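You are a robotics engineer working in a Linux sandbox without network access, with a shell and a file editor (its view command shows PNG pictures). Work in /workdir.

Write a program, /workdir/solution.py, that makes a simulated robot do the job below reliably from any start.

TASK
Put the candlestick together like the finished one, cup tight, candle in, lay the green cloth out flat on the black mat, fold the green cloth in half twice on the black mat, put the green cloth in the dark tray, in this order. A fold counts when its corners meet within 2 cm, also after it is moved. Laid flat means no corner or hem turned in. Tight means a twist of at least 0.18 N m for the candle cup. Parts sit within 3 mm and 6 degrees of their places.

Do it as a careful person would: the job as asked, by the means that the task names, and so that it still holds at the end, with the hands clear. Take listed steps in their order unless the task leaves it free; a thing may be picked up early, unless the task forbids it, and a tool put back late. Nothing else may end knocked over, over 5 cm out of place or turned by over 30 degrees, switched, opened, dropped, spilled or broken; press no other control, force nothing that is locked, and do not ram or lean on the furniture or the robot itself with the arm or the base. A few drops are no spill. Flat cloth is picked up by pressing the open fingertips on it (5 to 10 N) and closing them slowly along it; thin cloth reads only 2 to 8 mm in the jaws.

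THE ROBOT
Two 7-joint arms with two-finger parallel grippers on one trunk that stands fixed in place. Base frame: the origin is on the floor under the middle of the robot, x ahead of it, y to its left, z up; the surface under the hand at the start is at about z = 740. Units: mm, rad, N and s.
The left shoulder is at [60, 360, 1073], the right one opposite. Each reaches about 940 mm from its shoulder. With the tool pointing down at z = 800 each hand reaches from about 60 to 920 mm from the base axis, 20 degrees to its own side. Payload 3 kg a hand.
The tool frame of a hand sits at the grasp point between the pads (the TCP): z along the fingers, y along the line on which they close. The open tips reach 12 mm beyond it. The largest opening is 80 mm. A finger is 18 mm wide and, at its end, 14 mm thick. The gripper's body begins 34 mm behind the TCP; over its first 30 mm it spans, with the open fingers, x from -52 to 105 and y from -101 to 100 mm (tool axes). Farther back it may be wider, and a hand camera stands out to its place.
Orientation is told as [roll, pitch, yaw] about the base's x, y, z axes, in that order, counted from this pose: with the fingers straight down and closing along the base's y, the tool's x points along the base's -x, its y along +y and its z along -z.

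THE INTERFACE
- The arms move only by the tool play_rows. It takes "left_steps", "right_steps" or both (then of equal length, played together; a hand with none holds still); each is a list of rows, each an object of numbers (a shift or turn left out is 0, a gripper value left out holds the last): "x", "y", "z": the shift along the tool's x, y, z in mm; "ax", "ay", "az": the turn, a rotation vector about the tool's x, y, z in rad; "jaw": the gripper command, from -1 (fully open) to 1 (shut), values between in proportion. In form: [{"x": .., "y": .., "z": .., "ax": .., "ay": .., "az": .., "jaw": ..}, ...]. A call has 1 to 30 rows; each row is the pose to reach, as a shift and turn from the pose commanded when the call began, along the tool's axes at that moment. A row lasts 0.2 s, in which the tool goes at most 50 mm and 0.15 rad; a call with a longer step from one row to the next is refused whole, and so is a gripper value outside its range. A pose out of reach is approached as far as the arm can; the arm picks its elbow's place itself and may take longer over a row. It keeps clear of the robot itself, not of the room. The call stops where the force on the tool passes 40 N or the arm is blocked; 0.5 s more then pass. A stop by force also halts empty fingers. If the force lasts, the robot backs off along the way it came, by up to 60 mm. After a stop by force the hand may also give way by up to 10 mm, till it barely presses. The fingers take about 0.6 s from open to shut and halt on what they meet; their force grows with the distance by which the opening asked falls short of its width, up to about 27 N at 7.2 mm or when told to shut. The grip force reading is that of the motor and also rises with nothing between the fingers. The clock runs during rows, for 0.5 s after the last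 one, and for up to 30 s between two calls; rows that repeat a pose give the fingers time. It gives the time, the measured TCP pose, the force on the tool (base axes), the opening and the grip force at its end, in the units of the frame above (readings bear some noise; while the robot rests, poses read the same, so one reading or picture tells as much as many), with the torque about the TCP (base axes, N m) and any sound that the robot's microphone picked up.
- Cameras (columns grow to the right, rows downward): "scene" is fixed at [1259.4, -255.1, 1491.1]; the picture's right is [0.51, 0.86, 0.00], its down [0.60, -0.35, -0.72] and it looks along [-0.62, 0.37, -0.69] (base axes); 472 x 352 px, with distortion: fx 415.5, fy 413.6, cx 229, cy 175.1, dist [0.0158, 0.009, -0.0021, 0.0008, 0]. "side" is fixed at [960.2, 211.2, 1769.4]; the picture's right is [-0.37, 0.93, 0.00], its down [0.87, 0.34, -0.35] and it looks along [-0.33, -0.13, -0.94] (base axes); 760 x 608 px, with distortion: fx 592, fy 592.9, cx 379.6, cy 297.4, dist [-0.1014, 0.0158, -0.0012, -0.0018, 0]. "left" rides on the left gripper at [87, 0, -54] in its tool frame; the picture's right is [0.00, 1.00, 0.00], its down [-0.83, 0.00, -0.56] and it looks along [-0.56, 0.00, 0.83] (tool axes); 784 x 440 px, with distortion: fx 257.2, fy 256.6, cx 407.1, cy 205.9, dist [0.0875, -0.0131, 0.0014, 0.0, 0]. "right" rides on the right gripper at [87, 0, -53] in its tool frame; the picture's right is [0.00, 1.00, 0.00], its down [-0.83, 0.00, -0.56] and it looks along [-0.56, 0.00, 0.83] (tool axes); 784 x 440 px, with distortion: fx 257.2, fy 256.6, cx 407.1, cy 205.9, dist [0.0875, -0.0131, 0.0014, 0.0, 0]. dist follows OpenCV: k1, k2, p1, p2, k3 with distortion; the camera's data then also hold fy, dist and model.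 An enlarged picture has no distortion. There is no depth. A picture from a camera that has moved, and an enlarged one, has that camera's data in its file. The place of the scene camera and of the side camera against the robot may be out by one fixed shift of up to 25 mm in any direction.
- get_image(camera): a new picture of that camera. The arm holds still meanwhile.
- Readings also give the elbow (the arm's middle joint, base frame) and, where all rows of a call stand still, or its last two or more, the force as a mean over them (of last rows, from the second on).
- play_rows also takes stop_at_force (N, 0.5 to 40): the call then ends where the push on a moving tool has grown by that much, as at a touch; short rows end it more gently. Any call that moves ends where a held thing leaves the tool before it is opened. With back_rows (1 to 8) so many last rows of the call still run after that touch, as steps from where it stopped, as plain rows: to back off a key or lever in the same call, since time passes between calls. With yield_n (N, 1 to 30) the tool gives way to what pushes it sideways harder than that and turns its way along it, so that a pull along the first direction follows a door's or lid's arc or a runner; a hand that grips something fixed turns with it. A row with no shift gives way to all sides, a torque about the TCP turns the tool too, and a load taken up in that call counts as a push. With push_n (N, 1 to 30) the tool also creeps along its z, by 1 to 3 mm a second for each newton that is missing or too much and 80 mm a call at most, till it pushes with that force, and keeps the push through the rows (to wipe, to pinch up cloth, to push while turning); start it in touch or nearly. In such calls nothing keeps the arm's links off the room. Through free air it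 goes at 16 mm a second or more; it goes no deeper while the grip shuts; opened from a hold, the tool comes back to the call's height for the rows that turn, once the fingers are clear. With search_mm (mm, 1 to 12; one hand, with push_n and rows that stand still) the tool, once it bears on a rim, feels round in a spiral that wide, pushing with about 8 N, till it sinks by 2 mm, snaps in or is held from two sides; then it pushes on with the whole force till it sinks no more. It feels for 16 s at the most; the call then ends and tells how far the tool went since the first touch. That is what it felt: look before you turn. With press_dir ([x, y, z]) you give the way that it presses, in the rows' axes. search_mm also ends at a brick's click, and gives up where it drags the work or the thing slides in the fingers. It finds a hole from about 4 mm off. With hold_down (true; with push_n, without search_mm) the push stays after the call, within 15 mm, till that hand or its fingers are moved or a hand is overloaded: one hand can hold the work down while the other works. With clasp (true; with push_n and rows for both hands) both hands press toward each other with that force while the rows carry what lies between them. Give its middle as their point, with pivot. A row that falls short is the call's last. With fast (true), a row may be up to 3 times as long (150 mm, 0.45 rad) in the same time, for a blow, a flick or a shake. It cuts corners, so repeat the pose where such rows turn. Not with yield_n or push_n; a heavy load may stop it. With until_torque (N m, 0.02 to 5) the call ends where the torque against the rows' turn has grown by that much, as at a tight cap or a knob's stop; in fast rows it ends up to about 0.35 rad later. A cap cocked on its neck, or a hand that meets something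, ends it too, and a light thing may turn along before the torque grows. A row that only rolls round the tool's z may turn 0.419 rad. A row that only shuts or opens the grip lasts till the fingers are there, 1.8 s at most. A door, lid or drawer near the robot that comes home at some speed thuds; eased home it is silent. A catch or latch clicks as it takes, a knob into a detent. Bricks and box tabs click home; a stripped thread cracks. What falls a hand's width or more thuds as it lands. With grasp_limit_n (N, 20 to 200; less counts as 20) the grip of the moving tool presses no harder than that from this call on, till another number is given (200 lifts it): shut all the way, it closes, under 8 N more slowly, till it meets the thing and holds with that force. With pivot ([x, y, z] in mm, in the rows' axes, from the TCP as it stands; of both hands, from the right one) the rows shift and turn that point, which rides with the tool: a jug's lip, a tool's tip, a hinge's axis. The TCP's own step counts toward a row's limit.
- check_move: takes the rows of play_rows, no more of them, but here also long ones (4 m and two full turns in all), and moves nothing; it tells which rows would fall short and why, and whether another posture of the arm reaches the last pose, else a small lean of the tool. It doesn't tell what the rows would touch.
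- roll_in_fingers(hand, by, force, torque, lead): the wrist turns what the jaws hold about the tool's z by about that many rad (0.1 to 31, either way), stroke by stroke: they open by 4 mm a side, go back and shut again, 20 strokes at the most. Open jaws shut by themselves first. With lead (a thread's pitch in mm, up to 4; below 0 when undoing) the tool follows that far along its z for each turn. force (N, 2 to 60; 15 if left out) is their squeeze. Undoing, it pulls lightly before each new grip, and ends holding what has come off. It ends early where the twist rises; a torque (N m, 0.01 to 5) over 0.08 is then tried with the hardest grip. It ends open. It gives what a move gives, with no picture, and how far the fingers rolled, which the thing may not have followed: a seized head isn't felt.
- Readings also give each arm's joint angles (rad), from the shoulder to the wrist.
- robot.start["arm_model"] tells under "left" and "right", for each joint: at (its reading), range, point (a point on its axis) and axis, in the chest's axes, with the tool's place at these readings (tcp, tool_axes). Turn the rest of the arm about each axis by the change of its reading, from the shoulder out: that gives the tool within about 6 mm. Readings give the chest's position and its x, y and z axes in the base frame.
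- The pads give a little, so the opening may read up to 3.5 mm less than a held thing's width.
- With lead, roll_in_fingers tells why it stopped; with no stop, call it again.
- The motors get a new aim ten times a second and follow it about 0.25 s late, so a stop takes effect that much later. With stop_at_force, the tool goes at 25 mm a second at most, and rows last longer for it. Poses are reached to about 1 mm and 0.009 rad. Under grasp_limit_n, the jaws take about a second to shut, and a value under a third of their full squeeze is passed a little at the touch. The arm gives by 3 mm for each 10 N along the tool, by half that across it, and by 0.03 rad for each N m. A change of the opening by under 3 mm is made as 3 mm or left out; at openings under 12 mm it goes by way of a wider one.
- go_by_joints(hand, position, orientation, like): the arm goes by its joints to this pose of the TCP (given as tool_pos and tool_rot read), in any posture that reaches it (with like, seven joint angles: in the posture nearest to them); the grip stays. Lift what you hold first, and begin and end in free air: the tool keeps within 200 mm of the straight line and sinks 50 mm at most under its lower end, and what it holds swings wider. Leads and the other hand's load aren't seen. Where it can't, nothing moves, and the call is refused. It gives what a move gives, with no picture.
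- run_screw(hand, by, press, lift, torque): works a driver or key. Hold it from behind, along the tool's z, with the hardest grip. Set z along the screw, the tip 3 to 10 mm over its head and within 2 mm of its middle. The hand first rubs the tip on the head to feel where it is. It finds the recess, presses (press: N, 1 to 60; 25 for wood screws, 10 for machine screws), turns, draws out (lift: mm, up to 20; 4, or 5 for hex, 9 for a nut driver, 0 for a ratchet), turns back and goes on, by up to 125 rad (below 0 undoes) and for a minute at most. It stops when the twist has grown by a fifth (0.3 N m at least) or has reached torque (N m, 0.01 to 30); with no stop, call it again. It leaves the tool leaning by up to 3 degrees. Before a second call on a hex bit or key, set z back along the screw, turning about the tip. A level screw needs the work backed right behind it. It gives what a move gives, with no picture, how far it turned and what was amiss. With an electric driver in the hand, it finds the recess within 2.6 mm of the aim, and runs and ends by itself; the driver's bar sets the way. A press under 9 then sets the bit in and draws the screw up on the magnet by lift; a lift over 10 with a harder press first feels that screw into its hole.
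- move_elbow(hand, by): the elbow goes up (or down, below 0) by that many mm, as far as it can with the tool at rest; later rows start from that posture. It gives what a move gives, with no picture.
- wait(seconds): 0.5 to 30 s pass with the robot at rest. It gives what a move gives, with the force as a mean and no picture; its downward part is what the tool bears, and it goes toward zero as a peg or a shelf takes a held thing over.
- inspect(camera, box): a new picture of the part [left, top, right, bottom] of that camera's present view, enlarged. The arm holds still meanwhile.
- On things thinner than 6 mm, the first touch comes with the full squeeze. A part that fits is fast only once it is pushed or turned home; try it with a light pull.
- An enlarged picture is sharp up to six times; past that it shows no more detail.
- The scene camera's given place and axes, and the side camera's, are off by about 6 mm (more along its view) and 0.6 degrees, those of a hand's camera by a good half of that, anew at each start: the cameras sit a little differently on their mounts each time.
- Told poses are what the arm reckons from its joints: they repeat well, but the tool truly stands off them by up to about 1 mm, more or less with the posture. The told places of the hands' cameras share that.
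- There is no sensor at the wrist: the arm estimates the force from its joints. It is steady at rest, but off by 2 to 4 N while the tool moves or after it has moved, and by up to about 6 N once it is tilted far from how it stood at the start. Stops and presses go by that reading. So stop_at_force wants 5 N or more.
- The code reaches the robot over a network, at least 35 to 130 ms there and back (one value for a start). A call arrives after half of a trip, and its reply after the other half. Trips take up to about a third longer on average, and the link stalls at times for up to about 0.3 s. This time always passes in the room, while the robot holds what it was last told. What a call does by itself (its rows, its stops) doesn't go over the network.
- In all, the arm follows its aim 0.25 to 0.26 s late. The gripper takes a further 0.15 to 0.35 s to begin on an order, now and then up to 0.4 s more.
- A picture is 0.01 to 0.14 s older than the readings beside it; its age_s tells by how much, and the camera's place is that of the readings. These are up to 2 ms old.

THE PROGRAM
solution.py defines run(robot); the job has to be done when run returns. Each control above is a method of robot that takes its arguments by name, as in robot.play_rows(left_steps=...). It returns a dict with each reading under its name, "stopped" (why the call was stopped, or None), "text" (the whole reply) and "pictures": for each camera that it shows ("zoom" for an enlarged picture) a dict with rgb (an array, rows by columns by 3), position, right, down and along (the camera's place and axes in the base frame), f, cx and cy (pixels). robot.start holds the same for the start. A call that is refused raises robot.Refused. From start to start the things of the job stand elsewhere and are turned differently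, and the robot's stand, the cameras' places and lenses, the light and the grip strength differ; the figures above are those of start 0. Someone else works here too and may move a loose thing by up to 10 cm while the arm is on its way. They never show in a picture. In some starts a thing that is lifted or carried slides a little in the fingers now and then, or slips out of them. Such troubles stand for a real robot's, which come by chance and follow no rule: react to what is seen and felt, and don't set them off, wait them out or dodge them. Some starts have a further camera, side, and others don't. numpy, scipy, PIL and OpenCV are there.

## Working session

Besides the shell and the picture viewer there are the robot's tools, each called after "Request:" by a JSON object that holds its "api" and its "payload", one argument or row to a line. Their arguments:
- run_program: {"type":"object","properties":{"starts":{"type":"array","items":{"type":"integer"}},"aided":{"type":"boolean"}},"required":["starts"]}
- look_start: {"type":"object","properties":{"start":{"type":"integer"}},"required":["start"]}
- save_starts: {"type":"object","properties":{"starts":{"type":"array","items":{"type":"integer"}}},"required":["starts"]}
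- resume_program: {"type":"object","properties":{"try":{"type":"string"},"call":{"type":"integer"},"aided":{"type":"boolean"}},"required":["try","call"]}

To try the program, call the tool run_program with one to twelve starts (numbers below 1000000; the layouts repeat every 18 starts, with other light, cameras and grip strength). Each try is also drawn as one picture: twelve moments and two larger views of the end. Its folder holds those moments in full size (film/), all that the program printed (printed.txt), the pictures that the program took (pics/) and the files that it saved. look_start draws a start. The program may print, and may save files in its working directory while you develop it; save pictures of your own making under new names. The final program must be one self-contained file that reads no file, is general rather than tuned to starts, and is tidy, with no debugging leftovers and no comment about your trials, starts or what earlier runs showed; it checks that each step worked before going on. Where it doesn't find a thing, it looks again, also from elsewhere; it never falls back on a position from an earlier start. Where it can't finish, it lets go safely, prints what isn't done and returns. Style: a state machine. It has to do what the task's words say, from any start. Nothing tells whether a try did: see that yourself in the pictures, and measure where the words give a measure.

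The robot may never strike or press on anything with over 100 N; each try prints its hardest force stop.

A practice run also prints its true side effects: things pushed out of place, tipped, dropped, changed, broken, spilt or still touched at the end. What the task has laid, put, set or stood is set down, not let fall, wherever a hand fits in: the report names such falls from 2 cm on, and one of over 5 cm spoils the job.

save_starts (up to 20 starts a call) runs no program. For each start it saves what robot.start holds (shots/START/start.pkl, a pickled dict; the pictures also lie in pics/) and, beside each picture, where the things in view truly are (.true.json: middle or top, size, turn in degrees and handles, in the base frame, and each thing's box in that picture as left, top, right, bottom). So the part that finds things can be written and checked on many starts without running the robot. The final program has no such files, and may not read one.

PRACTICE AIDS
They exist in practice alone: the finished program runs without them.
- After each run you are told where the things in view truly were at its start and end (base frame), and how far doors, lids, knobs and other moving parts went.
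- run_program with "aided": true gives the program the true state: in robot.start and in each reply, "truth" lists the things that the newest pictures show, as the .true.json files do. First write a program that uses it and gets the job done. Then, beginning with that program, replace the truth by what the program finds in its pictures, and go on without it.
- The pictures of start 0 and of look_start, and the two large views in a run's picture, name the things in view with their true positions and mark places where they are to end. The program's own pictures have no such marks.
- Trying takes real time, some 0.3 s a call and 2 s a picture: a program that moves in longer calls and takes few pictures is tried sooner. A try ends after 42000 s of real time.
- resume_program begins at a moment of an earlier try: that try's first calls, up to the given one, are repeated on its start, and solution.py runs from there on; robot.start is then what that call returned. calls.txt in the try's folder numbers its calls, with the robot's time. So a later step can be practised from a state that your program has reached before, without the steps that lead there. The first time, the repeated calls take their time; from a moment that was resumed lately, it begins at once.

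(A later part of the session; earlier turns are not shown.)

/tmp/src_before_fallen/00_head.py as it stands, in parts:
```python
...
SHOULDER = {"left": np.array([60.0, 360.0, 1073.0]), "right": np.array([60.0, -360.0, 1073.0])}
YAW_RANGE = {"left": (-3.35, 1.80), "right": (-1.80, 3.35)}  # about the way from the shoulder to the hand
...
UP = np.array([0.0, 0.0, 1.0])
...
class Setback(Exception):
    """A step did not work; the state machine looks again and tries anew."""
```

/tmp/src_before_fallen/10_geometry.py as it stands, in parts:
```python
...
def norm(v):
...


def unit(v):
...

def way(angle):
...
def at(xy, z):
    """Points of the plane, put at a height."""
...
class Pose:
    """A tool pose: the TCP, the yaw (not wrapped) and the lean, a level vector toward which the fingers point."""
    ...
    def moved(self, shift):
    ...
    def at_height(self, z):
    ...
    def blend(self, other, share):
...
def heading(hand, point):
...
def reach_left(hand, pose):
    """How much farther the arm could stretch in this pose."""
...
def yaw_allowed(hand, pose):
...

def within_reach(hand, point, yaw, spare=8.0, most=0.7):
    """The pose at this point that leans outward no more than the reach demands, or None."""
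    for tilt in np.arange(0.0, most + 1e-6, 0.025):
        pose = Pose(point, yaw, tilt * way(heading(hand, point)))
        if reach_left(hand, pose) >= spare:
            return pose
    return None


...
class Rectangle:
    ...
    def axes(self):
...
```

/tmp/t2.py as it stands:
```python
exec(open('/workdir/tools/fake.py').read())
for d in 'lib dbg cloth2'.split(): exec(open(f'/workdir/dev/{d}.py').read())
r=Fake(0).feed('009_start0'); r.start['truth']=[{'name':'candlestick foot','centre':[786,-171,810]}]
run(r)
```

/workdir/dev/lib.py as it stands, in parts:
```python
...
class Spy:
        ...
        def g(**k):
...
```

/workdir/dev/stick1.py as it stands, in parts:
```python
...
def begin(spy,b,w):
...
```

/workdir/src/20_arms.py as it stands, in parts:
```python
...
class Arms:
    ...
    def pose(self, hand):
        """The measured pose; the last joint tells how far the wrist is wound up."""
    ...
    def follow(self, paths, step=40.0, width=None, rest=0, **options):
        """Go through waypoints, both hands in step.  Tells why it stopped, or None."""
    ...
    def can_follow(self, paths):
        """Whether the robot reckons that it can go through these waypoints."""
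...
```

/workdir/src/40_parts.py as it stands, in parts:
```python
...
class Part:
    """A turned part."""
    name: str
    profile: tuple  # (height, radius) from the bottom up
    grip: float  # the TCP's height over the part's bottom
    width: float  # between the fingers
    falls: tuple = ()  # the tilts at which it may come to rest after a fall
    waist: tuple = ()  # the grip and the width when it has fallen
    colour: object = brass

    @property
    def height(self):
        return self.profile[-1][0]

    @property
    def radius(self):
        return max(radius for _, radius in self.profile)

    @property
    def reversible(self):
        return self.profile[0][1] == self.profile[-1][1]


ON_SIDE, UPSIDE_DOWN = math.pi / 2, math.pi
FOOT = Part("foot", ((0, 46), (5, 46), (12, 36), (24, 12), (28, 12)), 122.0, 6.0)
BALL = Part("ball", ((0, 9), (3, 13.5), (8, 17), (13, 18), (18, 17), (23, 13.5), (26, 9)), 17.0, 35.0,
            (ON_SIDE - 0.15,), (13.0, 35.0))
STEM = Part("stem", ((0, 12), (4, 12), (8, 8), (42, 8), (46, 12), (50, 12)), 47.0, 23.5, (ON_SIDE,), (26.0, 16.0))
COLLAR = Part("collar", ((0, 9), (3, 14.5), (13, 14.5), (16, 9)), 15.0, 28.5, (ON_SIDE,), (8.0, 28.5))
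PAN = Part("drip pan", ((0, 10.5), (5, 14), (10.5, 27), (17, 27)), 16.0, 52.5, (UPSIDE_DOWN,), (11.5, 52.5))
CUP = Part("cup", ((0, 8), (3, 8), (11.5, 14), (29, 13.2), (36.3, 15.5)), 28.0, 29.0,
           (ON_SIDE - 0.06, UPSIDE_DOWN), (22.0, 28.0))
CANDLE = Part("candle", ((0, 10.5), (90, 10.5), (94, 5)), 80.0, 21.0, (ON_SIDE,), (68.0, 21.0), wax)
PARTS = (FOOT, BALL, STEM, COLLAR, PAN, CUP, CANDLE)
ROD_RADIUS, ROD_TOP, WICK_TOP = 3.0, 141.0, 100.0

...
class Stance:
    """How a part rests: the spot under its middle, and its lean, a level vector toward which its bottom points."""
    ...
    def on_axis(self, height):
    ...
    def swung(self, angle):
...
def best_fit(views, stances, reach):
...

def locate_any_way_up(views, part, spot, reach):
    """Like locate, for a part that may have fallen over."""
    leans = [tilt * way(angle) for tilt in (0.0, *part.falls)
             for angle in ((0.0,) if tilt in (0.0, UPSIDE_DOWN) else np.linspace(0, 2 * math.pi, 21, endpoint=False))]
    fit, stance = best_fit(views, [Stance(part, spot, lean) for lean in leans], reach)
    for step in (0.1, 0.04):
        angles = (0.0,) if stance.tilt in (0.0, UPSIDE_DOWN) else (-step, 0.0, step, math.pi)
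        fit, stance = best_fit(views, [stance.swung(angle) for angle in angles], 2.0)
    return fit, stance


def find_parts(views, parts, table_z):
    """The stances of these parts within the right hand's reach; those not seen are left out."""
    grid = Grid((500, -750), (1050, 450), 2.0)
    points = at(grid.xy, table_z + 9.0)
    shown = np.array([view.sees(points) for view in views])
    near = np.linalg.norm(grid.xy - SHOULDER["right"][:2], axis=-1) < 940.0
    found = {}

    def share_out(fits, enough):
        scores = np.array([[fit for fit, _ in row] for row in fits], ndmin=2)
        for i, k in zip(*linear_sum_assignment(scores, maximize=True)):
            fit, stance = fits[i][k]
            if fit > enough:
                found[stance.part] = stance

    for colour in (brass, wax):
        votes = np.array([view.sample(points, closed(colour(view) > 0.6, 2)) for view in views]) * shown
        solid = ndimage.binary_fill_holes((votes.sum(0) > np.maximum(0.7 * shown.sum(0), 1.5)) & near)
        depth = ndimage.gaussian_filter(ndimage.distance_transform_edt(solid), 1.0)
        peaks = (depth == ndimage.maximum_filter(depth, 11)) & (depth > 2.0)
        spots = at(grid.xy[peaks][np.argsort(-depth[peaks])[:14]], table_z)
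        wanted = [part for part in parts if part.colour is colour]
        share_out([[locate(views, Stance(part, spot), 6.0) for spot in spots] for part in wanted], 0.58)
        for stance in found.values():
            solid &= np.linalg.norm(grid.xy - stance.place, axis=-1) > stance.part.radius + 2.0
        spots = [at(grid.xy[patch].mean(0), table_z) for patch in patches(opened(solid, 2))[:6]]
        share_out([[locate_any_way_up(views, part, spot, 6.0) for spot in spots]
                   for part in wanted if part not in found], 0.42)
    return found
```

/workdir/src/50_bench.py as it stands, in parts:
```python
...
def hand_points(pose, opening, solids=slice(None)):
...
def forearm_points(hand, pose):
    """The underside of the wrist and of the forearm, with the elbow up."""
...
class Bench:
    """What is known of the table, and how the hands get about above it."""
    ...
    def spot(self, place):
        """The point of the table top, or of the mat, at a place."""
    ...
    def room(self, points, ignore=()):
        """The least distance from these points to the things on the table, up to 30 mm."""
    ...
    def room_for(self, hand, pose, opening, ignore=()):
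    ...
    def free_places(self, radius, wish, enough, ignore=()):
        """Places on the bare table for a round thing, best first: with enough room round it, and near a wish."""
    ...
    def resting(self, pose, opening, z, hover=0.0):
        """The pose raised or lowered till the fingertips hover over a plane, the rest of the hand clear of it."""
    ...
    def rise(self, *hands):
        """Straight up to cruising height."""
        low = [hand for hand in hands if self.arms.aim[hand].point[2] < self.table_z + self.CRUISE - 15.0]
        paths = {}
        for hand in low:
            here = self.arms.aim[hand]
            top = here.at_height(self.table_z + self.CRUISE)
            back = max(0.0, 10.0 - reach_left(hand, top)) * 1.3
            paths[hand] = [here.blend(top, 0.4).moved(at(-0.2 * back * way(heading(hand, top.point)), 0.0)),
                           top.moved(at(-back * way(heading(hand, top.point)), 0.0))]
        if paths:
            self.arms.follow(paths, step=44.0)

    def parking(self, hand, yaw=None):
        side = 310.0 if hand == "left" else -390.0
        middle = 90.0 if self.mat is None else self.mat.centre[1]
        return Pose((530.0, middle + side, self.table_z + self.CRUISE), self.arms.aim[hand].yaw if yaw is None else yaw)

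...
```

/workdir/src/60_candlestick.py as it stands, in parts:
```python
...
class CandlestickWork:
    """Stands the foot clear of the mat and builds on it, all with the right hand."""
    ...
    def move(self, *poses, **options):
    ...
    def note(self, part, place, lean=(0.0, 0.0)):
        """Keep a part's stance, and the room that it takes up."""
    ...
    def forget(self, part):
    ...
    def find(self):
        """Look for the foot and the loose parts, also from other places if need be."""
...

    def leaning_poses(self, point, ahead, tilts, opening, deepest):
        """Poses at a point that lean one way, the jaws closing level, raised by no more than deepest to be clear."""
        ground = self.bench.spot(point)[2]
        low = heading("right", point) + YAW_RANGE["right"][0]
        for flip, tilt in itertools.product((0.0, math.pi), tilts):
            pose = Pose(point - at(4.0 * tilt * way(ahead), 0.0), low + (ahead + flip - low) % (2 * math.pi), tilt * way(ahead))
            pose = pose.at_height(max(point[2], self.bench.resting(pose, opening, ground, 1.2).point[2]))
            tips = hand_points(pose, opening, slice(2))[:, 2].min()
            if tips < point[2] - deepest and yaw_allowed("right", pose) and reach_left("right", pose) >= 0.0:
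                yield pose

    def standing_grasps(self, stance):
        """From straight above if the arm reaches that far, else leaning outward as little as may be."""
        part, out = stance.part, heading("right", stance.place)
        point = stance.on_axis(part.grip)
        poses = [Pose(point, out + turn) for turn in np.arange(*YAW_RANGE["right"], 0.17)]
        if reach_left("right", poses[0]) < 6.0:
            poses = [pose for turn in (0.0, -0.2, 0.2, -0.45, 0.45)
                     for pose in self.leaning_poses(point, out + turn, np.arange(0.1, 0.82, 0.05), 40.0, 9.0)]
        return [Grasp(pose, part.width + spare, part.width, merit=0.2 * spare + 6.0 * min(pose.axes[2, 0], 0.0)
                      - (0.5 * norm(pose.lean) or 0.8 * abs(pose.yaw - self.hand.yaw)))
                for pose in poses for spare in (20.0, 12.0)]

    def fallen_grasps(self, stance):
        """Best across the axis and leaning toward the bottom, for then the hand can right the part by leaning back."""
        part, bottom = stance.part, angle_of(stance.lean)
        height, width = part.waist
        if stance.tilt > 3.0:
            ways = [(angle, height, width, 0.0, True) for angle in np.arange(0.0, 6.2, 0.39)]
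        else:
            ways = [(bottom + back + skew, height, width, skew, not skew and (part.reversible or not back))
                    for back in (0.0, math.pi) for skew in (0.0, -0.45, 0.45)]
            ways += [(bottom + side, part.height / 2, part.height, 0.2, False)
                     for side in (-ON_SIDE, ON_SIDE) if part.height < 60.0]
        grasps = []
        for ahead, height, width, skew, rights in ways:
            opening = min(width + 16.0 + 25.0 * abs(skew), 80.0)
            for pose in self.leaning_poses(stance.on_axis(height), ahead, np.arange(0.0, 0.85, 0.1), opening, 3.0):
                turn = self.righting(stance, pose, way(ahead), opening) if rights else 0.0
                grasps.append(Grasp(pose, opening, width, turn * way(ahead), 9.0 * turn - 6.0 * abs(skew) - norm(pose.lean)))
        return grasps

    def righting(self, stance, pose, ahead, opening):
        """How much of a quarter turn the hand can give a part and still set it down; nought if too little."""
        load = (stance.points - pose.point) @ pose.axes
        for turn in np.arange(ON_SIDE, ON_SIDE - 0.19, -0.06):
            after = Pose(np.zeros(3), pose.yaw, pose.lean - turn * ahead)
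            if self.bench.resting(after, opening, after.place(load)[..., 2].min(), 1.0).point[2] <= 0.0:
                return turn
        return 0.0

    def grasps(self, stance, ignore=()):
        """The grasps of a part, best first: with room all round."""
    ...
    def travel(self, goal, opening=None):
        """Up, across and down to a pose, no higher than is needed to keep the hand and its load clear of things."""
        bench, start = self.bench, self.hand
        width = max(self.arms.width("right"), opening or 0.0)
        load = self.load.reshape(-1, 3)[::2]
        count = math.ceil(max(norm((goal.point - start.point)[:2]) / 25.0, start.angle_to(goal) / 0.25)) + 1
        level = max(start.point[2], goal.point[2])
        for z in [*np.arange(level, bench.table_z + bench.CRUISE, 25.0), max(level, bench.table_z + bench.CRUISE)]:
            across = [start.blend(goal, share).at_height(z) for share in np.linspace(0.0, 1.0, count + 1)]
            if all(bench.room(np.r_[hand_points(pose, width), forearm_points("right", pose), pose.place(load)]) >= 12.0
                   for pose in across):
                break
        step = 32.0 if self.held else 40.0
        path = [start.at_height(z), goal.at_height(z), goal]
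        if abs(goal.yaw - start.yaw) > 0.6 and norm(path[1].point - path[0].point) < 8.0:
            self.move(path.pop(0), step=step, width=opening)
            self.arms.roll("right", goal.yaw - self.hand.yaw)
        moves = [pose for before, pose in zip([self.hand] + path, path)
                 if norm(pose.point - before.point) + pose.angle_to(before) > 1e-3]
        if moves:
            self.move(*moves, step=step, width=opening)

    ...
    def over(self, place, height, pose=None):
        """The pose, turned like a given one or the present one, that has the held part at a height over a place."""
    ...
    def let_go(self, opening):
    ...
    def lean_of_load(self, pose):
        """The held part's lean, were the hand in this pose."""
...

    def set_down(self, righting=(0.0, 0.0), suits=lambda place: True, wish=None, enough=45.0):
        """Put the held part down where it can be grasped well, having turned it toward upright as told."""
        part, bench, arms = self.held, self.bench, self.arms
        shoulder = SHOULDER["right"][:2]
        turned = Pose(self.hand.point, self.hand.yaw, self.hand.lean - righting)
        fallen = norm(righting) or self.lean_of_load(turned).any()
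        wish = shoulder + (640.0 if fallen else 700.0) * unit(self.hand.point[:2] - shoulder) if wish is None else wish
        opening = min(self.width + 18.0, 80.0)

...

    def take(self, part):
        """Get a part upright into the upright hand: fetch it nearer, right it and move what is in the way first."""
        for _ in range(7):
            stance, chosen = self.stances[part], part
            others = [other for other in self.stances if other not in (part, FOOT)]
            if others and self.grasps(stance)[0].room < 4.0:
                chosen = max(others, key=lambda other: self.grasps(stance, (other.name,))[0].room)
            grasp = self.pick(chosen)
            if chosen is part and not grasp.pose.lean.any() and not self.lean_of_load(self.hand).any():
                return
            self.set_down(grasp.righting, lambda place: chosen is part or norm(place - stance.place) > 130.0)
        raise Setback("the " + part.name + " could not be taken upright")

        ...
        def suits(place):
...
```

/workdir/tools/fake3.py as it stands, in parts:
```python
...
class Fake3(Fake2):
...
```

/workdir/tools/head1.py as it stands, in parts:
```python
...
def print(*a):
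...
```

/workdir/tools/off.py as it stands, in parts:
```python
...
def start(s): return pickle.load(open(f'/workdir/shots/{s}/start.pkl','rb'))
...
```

```bash
cd /workdir; python - <<'E'
import re
p='src/10_geometry.py'; s=open(p).read()
s=s.replace('''def within_reach(hand, point, yaw, spare=8.0, most=0.7):''','''def drawn_in(hand, pose, spare=4.0):
    """The pose, moved level toward the shoulder as far as the reach demands."""
    inward = at(-3.0 * way(heading(hand, pose.point)), 0.0)
    nearer = (pose.moved(count * inward) for count in range(100))
    return next((pose for pose in nearer if reach_left(hand, pose) >= spare), pose)


def within_reach(hand, point, yaw, spare=8.0, most=0.7):''')
open(p,'w').write(s)

p='src/50_bench.py'; s=open(p).read()
old=s[s.index("        paths = {}\n        for hand in low:"):s.index("    def parking(")]
new='''        paths = {}
        for hand in low:
            here = self.arms.aim[hand]
            top = here.at_height(self.table_z + self.CRUISE)
            paths[hand] = [drawn_in(hand, here.blend(top, 0.4)), drawn_in(hand, top, 10.0)]
        if paths:
            self.arms.follow(paths, step=44.0)

'''
s=s.replace(old,new)
open(p,'w').write(s)

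p='src/40_parts.py'; s=open(p).read()
s=s.replace('''    waist: tuple = ()  # the grip and the width when it has fallen
''','''    waist: tuple = ()  # the grip and the width when it has fallen
    slack: float = 0.0  # set down so much short of a quarter turn, it still rocks upright
''')
old=s[s.index("BALL = Part("):s.index("PARTS = (")]
new='''BALL = Part("ball", ((0, 9), (3, 13.5), (8, 17), (13, 18), (18, 17), (23, 13.5), (26, 9)), 17.0, 35.0,
            (ON_SIDE - 0.15,), (15.0, 35.0), 0.4)
STEM = Part("stem", ((0, 12), (4, 12), (8, 8), (42, 8), (46, 12), (50, 12)), 47.0, 23.5,
            (ON_SIDE,), (28.0, 16.0), 0.16)
COLLAR = Part("collar", ((0, 9), (3, 14.5), (13, 14.5), (16, 9)), 15.0, 28.5, (ON_SIDE,), (10.0, 28.5), 0.5)
PAN = Part("drip pan", ((0, 10.5), (5, 14), (10.5, 27), (17, 27)), 16.0, 52.5, (UPSIDE_DOWN,), (11.5, 52.5), 0.16)
CUP = Part("cup", ((0, 8), (3, 8), (11.5, 14), (29, 13.2), (36.3, 15.5)), 28.0, 29.0,
           (ON_SIDE - 0.06, UPSIDE_DOWN), (23.0, 28.0), 0.22)
CANDLE = Part("candle", ((0, 10.5), (90, 10.5), (94, 5)), 80.0, 21.0, (ON_SIDE,), (68.0, 21.0), 0.04, wax)
'''
s=s.replace(old,new)
open(p,'w').write(s)

p='src/60_candlestick.py'; s=open(p).read()
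s=s.replace("self.leaning_poses(stance.on_axis(height), ahead, np.arange(0.0, 0.85, 0.1), opening, 3.0)","self.leaning_poses(stance.on_axis(height), ahead, tilts, opening, 3.0)")
s=s.replace('''            opening = min(width + 16.0 + 25.0 * abs(skew), 80.0)
''','''            opening = min(width + 16.0 + 25.0 * abs(skew), 80.0)
            tilts = (0.0, 0.2, 0.4, 0.6, 0.8) + (0.45, 0.5, 0.55, 0.7, 0.85) * rights
''')
s=s.replace("for turn in np.arange(ON_SIDE, ON_SIDE - 0.19, -0.06):","for turn in np.arange(min(stance.tilt, ON_SIDE), ON_SIDE - stance.part.slack - 0.01, -0.04):")
s=s.replace("path = [start.at_height(z), goal.at_height(z), goal]",'path = [drawn_in("right", pose.at_height(z), 0.0) for pose in (start, goal)] + [goal]')
open(p,'w').write(s)
E
cat > /tmp/t6.py <<'E'
exec(open('/workdir/tools/fake3.py').read())
for d in 'lib stick1'.split(): exec(open(f'/workdir/dev/{d}.py').read())
import time
r=Fake3(2); spy=Spy(r); b=Bench(spy); w=CandlestickWork(b); begin(spy,b,w)
for p in list(w.stances): w.forget(p)
np.set_printoptions(precision=2)
for p in PARTS[1:]:
    for tilt in p.falls:
        out=[]
        for ang in (0,1.57,3.14,-1.57,-2.3):
            t=time.process_time(); st=Stance(p,(680,-220,740),tilt*way(ang)); g=w.grasps(st)[0]
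            out.append(f'{norm(g.pose.lean):.2f}{"b" if g.pose.axes[2,0]<0 else "t"} z{g.pose.point[2]-740:.0f} r{norm(g.righting):.2f} ({time.process_time()-t:.1f}s)')
            if tilt>3: break
        print(p.name,round(tilt,2),' | '.join(out))
E
cd /tmp/w && timeout 300 python /tmp/t6.py
```

```text
ball 1.42 0.60b z29 r1.42 (0.2s) | 0.60b z29 r1.42 (0.1s) | 0.60b z29 r1.42 (0.1s) | 0.60b z29 r1.42 (0.1s) | 0.60b z29 r1.42 (0.1s)
stem 1.57 0.55b z23 r1.57 (0.1s) | 0.55b z23 r1.49 (0.1s) | 0.55b z23 r1.57 (0.1s) | 0.50b z18 r1.53 (0.1s) | 0.55b z23 r1.49 (0.1s)
collar 1.57 0.55b z23 r1.29 (0.1s) | 0.80t z17 r1.21 (0.1s) | 0.55b z23 r1.29 (0.1s) | 0.55b z23 r1.29 (0.1s) | 0.80t z17 r1.21 (0.1s)
drip pan 3.14 0.50b z18 r1.53 (0.4s)
cup 1.51 0.55b z23 r1.51 (0.1s) | 0.80t z17 r1.35 (0.1s) | 0.55b z23 r1.51 (0.1s) | 0.85t z17 r1.43 (0.1s) | 0.80t z17 r1.35 (0.1s)
cup 3.14 0.55b z23 r1.45 (0.4s)
candle 1.57 0.00t z13 r1.57 (0.1s) | 0.00t z13 r1.57 (0.1s) | 0.00t z13 r1.57 (0.1s) | 0.60t z17 r1.57 (0.1s) | 0.60t z17 r1.57 (0.1s)
```

```bash
cd /workdir; python - <<'E'
p='src/60_candlestick.py'; s=open(p).read()
old=s[s.index("    def leaning_poses("):s.index("    def standing_grasps(")]
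new='''    def leaning_poses(self, point, ahead, tilts, opening):
        """Poses that lean one way and close level on a point, raised a little if the table demands it."""
        ground = self.bench.spot(point)[2]
        low = heading("right", point) + YAW_RANGE["right"][0]
        for flip, tilt in itertools.product((0.0, math.pi), tilts):
            lean = tilt * way(ahead)
            pose = Pose(point - at(4.0 * lean, 0.0), low + (ahead + flip - low) % (2 * math.pi), lean)
            pose = pose.at_height(max(point[2], self.bench.resting(pose, opening, ground, 1.2).point[2]))
            if pose.point[2] < point[2] + 7.5 and yaw_allowed("right", pose) and reach_left("right", pose) >= 0.0:
                yield pose

'''
s=s.replace(old,new)
s=s.replace("np.arange(0.1, 0.82, 0.05), 40.0, 9.0)]","np.arange(0.1, 0.82, 0.05), 40.0)]").replace("ahead, tilts, opening, 3.0)","ahead, tilts, opening)")
s=s.replace("(0.45, 0.5, 0.55, 0.7, 0.85) * rights","(0.44, 0.47, 0.5, 0.53, 0.56, 0.7, 0.85) * rights")

old=s[s.index("    def set_down("):s.index("    def take(")]
new='''    def ways_down(self, turned, fallen, suits, wish, enough):
        """Places for the held part and poses of the hand that fit there, best first."""
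        bench, part = self.bench, self.held
        radius = max(part.radius, part.height / 2) + 15.0 if fallen else part.radius
        swings = [turned.swung(angle) for angle in sorted(np.arange(-4.8, 4.9, 0.4), key=abs)] if fallen else [None]
        tried = np.zeros((0, 2))
        for place in bench.free_places(radius, wish, enough):
            near = 480.0 < norm(place - SHOULDER["right"][:2]) < 775.0
            if not near or np.any(np.linalg.norm(tried - place, axis=1) < 18.0) or not suits(place):
                continue
            tried = np.r_[tried, [place]]
            for pose in (self.over(place, 0.0, swing) for swing in swings):
                outward = pose.lean @ way(heading("right", place)) >= 0.5 * norm(pose.lean) - 0.3
                if (outward and (yaw_allowed("right", pose) or not fallen) and reach_left("right", pose) >= 5.0
                        and bench.room_for("right", pose, min(self.width + 18.0, 80.0)) >= 10.0):
                    yield place, pose

    def set_down(self, righting=(0.0, 0.0), suits=lambda place: True, wish=None, enough=45.0):
        """Put the held part down where it can be grasped well, having turned it toward upright as told."""
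        part, arms = self.held, self.arms
        shoulder = SHOULDER["right"][:2]
        turned = Pose(self.hand.point, self.hand.yaw, self.hand.lean - righting)
        fallen = bool(norm(righting) or self.lean_of_load(turned).any())
        if wish is None:
            wish = shoulder + (640.0 if fallen else 700.0) * unit(self.hand.point[:2] - shoulder)

        def will_do(place, pose):
            stance = Stance(part, self.bench.spot(place), self.lean_of_load(pose))
            grasp = self.grasps(stance)[0]
            return (grasp.room >= 10.0 and (not stance.tilt or grasp.righting.any())
                    and (not fallen or arms.can_follow({"right": [pose.moved(UP * 60.0), pose]})))

        options = list(itertools.islice(self.ways_down(turned, fallen, suits, wish, enough), 60))
        if not options:
            raise Setback("there is no free place for the " + part.name)
        place, pose = next((option for option in options if will_do(*option)), options[0])
        self.travel(self.over(place, 14.0, pose))
        arms.move("right", self.over(place, 4.0), step=5.0, stop_at_force=9.0)
        arms.move("right", self.over(place, -1.5), step=1.5, stop_at_force=6.0)
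        self.note(part, arms.pose("right").place(self.load).mean((0, 1)), self.lean_of_load(self.hand))
        self.let_go(min(self.width + 18.0, 80.0))
        if fallen:
            self.find()

'''
s=s.replace(old,new)
open(p,'w').write(s)
E
cd /tmp/w && timeout 300 python /tmp/t6.py; (timeout 500 python /tmp/t5.py 18 19 20 > /tmp/o1.txt 2>&1 &) ; mkdir -p /tmp/w2; cd /tmp/w2; timeout 500 python /tmp/t5.py 21 22 23; cat /tmp/o1.txt
```

```text
ball 1.42 0.56b z24 r1.42 (0.2s) | 0.56b z24 r1.38 (0.1s) | 0.56b z24 r1.42 (0.1s) | 0.56b z24 r1.42 (0.1s) | 0.56b z24 r1.38 (0.1s)
stem 1.57 0.47b z16 r1.53 (0.1s) | 0.47b z16 r1.45 (0.1s) | 0.47b z16 r1.53 (0.1s) | 0.47b z16 r1.53 (0.1s) | 0.47b z16 r1.45 (0.1s)
collar 1.57 0.85t z17 r1.25 (0.2s) | 0.80t z17 r1.21 (0.1s) | 0.53b z21 r1.21 (0.1s) | 0.85t z17 r1.25 (0.1s) | 0.80t z17 r1.21 (0.1s)
{'cup': np.float64(3.1), 'stem': np.float64(1.6)} SETBACK the stem slipped out of the fingers
SETBACK the cup slipped out of the fingers
   RAM 1.5433317976167018
SETBACK the right hand was stopped
   dropped askew cup 2.286564785955816
21 True sim 477 calls 296 cpu 69 site [ 605.  -289.9] [0, 28, 54, 104, 120, 131, 146] {'table': -4, 'cup': 11}
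{'drip pan': np.float64(3.1), 'collar': np.float64(1.6)} SETBACK the collar slipped out of the fingers
   dropped askew collar 0.3600211557017493
SETBACK the drip pan slipped out of the fingers
SETBACK the drip pan is out of reach
SETBACK the drip pan is out of reach
SETBACK the drip pan is out of reach
SETBACK the drip pan is out of reach
22 False sim 270 calls 164 cpu 41 site [ 605.  -389.9] [0, 28, 54, 104, 17, 0, 0] {'table': 6, 'drip pan': 5}
{'cup': np.float64(3.1), 'ball': np.float64(1.4)} SETBACK the ball slipped out of the fingers
   dropped askew ball 0.34082285565860737
SETBACK the cup slipped out of the fingers
   RAM 2.146283074616804
SETBACK the right hand was stopped
   dropped askew cup 2.315156888905337
23 True sim 441 calls 276 cpu 59 site [ 605.1 -390.1] [0, 28, 54, 104, 120, 131, 146] {'table': -4}
{'collar': np.float64(1.6), 'cup': np.float64(3.1)} SETBACK the collar slipped out of the fingers
   dropped askew collar 0.3602052558754513
SETBACK the cup slipped out of the fingers
SETBACK the right hand was stopped
   dropped askew cup 2.4552143781542024
SETBACK the right hand was stopped
   dropped askew cup 2.455214378154202
   dropped askew cup 1.770796326794897
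18 True sim 536 calls 323 cpu 82 site [ 605.1 -390.4] [0, 28, 54, 104, 120, 131, 146] {'table': -2, 'drip pan': 12, 'cup': 12}
{'candle': np.float64(1.6), 'collar': np.float64(1.6)} SETBACK the collar slipped out of the fingers
   dropped askew collar 0.3200293058776352
SETBACK the candle slipped out of the fingers
SETBACK the candle is not where it was
SETBACK the candle is not where it was
SETBACK the candle is not where it was
SETBACK the candle is not where it was
19 False sim 409 calls 235 cpu 50 site [ 605.1 -390. ] [0, 28, 54, 104, 120, 131, 10] {'table': 6, 'candle': 7}Traceback (most recent call last):
  File "/tmp/t6.py", line 11, in <module>
    t=time.process_time(); st=Stance(p,(680,-220,740),tilt*way(ang)); g=w.grasps(st)[0]
                                                                        ~~~~~~~~^^^^
  File "/workdir/src/60_candlestick.py", line 191, in grasps
    raise Setback("the " + stance.part.name + " is out of reach")
Setback: the drip pan is out of reach
```

```bash
cd /workdir; python - <<'E'
p='src/60_candlestick.py'; s=open(p).read()
old=s[s.index("            lean = tilt * way(ahead)\n"):s.index("    def standing_grasps(")]
new='''            pose = Pose(point, low + (ahead + flip - low) % (2 * math.pi), tilt * way(ahead))
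            pose = pose.at_height(max(point[2], self.bench.resting(pose, opening, ground, 1.2).point[2]))
            if pose.point[2] < highest and yaw_allowed("right", pose) and reach_left("right", pose) >= 0.0:
                yield pose

'''
s=s.replace(old,new)
s=s.replace('''        low = heading("right", point) + YAW_RANGE["right"][0]
        for flip''','''        highest = max(point[2], ground + 10.0) + 7.5
        low = heading("right", point) + YAW_RANGE["right"][0]
        for flip''')
s=s.replace('''            poses = [pose for turn in (0.0, -0.2, 0.2, -0.45, 0.45)
''','''            poses = [pose.moved(at(-4.0 * pose.lean, 0.0)) for turn in (0.0, -0.2, 0.2, -0.45, 0.45)
''')
s=s.replace('''            if all(bench.room(np.r_[hand_points(pose, width), forearm_points("right", pose), pose.place(load)]) >= 12.0
                   for pose in across):
                break
''','''            swept = (np.r_[hand_points(pose, width), forearm_points("right", pose), pose.place(load)] for pose in across)
            if all(bench.room(points) >= 12.0 and points[:, 2].min() > bench.table_z + 10.0 for points in swept):
                break
''')
open(p,'w').write(s)
E
cd /tmp/w; grep -v '^  #' log19.txt | tail -22 | cut -c1-200; cat /tmp/o1.txt | tail -4
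```

```text
> lower 
SETBACK the candle slipped out of the fingers
> find 
< find t=0.0    foot[ 605.  -389.7] candle[ 767.3 -254. ]L1.57,-2.75
> pick candle
SIGHT 273 candle 5 z955 yaw0.39 fit 0.35 at 771.29 -252.48 moved 4.02 1.56 lean 0.00 0.00 truth None None None
SETBACK the candle is not where it was
> find 
< find t=0.0    foot[ 605.  -389.7] candle[ 767.3 -254. ]L1.57,-2.75
> pick candle
SIGHT 290 candle 5 z955 yaw0.39 fit 0.35 at 771.29 -252.48 moved 4.02 1.56 lean 0.00 0.00 truth None None None
SETBACK the candle is not where it was
> find 
< find t=0.0    foot[ 605.  -389.7] candle[ 767.3 -254. ]L1.57,-2.75
> pick candle
SIGHT 307 candle 5 z955 yaw0.39 fit 0.35 at 771.29 -252.48 moved 4.02 1.56 lean 0.00 0.00 truth None None None
SETBACK the candle is not where it was
> find 
< find t=0.0    foot[ 605.  -389.7] candle[ 767.3 -254. ]L1.57,-2.75
> pick candle
SIGHT 324 candle 5 z955 yaw0.39 fit 0.35 at 771.29 -252.48 moved 4.02 1.56 lean 0.00 0.00 truth None None None
SETBACK the candle is not where it was
SETBACK the candle is not where it was
SETBACK the candle is not where it was
SETBACK the candle is not where it was
19 False sim 409 calls 235 cpu 50 site [ 605.1 -390. ] [0, 28, 54, 104, 120, 131, 10] {'table': 6, 'candle': 7}
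```

```bash
cd /workdir; python - <<'E'
p='src/40_parts.py'; s=open(p).read()
old=s[s.index("def locate_any_way_up("):s.index("def find_parts(")]
new='''def locate_lying(views, stance, reach):
    """Like locate, for a part on its side that may point any way."""
    step = min(0.35, 14.0 / stance.part.height)
    fit, stance = best_fit(views, [stance.swung(angle) for angle in np.arange(0.0, 2 * math.pi, step)], reach)
    for step in (step / 3, step / 8):
        fit, stance = best_fit(views, [stance.swung(angle) for angle in (-step, 0.0, step, math.pi)], 2.0)
    return fit, stance


def locate_any_way_up(views, part, spot, reach):
    """Like locate, for a part that may have fallen over."""
    fits = [(locate if tilt in (0.0, UPSIDE_DOWN) else locate_lying)(views, Stance(part, spot, (tilt, 0.0)), reach)
            for tilt in (0.0, *part.falls)]
    return max(fits, key=lambda fitted: fitted[0])


'''
s=s.replace(old,new)
open(p,'w').write(s)
E
cd /tmp/w && timeout 300 python /tmp/t6.py; (timeout 500 python /tmp/t5.py 18 19 20 > /tmp/o1.txt 2>&1 &) ; cd /tmp/w2; timeout 500 python /tmp/t5.py 21 22 23; sleep 20; cat /tmp/o1.txt
```

```text
ball 1.42 0.56b z24 r1.38 (0.2s) | 0.80t z18 r1.26 (0.1s) | 0.56b z24 r1.38 (0.1s) | 0.56b z24 r1.38 (0.1s) | 0.80t z18 r1.26 (0.1s)
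stem 1.57 0.50b z18 r1.53 (0.2s) | 0.50b z18 r1.45 (0.1s) | 0.50b z18 r1.53 (0.1s) | 0.50b z18 r1.53 (0.1s) | 0.50b z18 r1.45 (0.1s)
collar 1.57 0.00t z14 r0.00 (0.2s) | 0.00t z14 r0.00 (0.2s) | 0.00t z14 r0.00 (0.2s) | 0.00t z14 r0.00 (0.1s) | 0.00t z14 r0.00 (0.1s)
drip pan 3.14 0.47b z16 r1.49 (0.4s)
cup 1.51 0.53b z21 r1.47 (0.1s) | 0.80t z17 r1.35 (0.1s) | 0.53b z21 r1.47 (0.1s) | 0.53b z21 r1.47 (0.1s) | 0.80t z17 r1.35 (0.1s)
cup 3.14 0.50b z18 r1.37 (0.4s)
candle 1.57 0.00t z13 r1.57 (0.1s) | 0.00t z13 r1.57 (0.1s) | 0.00t z13 r1.57 (0.1s) | 0.60t z17 r1.57 (0.1s) | 0.60t z17 r1.57 (0.1s)
{'cup': np.float64(3.1), 'stem': np.float64(1.6)} SETBACK the stem slipped out of the fingers
SETBACK the cup slipped out of the fingers
   dropped askew cup 1.7707963267948967
21 True sim 463 calls 288 cpu 65 site [ 605.  -289.9] [0, 28, 54, 104, 120, 131, 146] {'table': 6, 'cup': 12}
```

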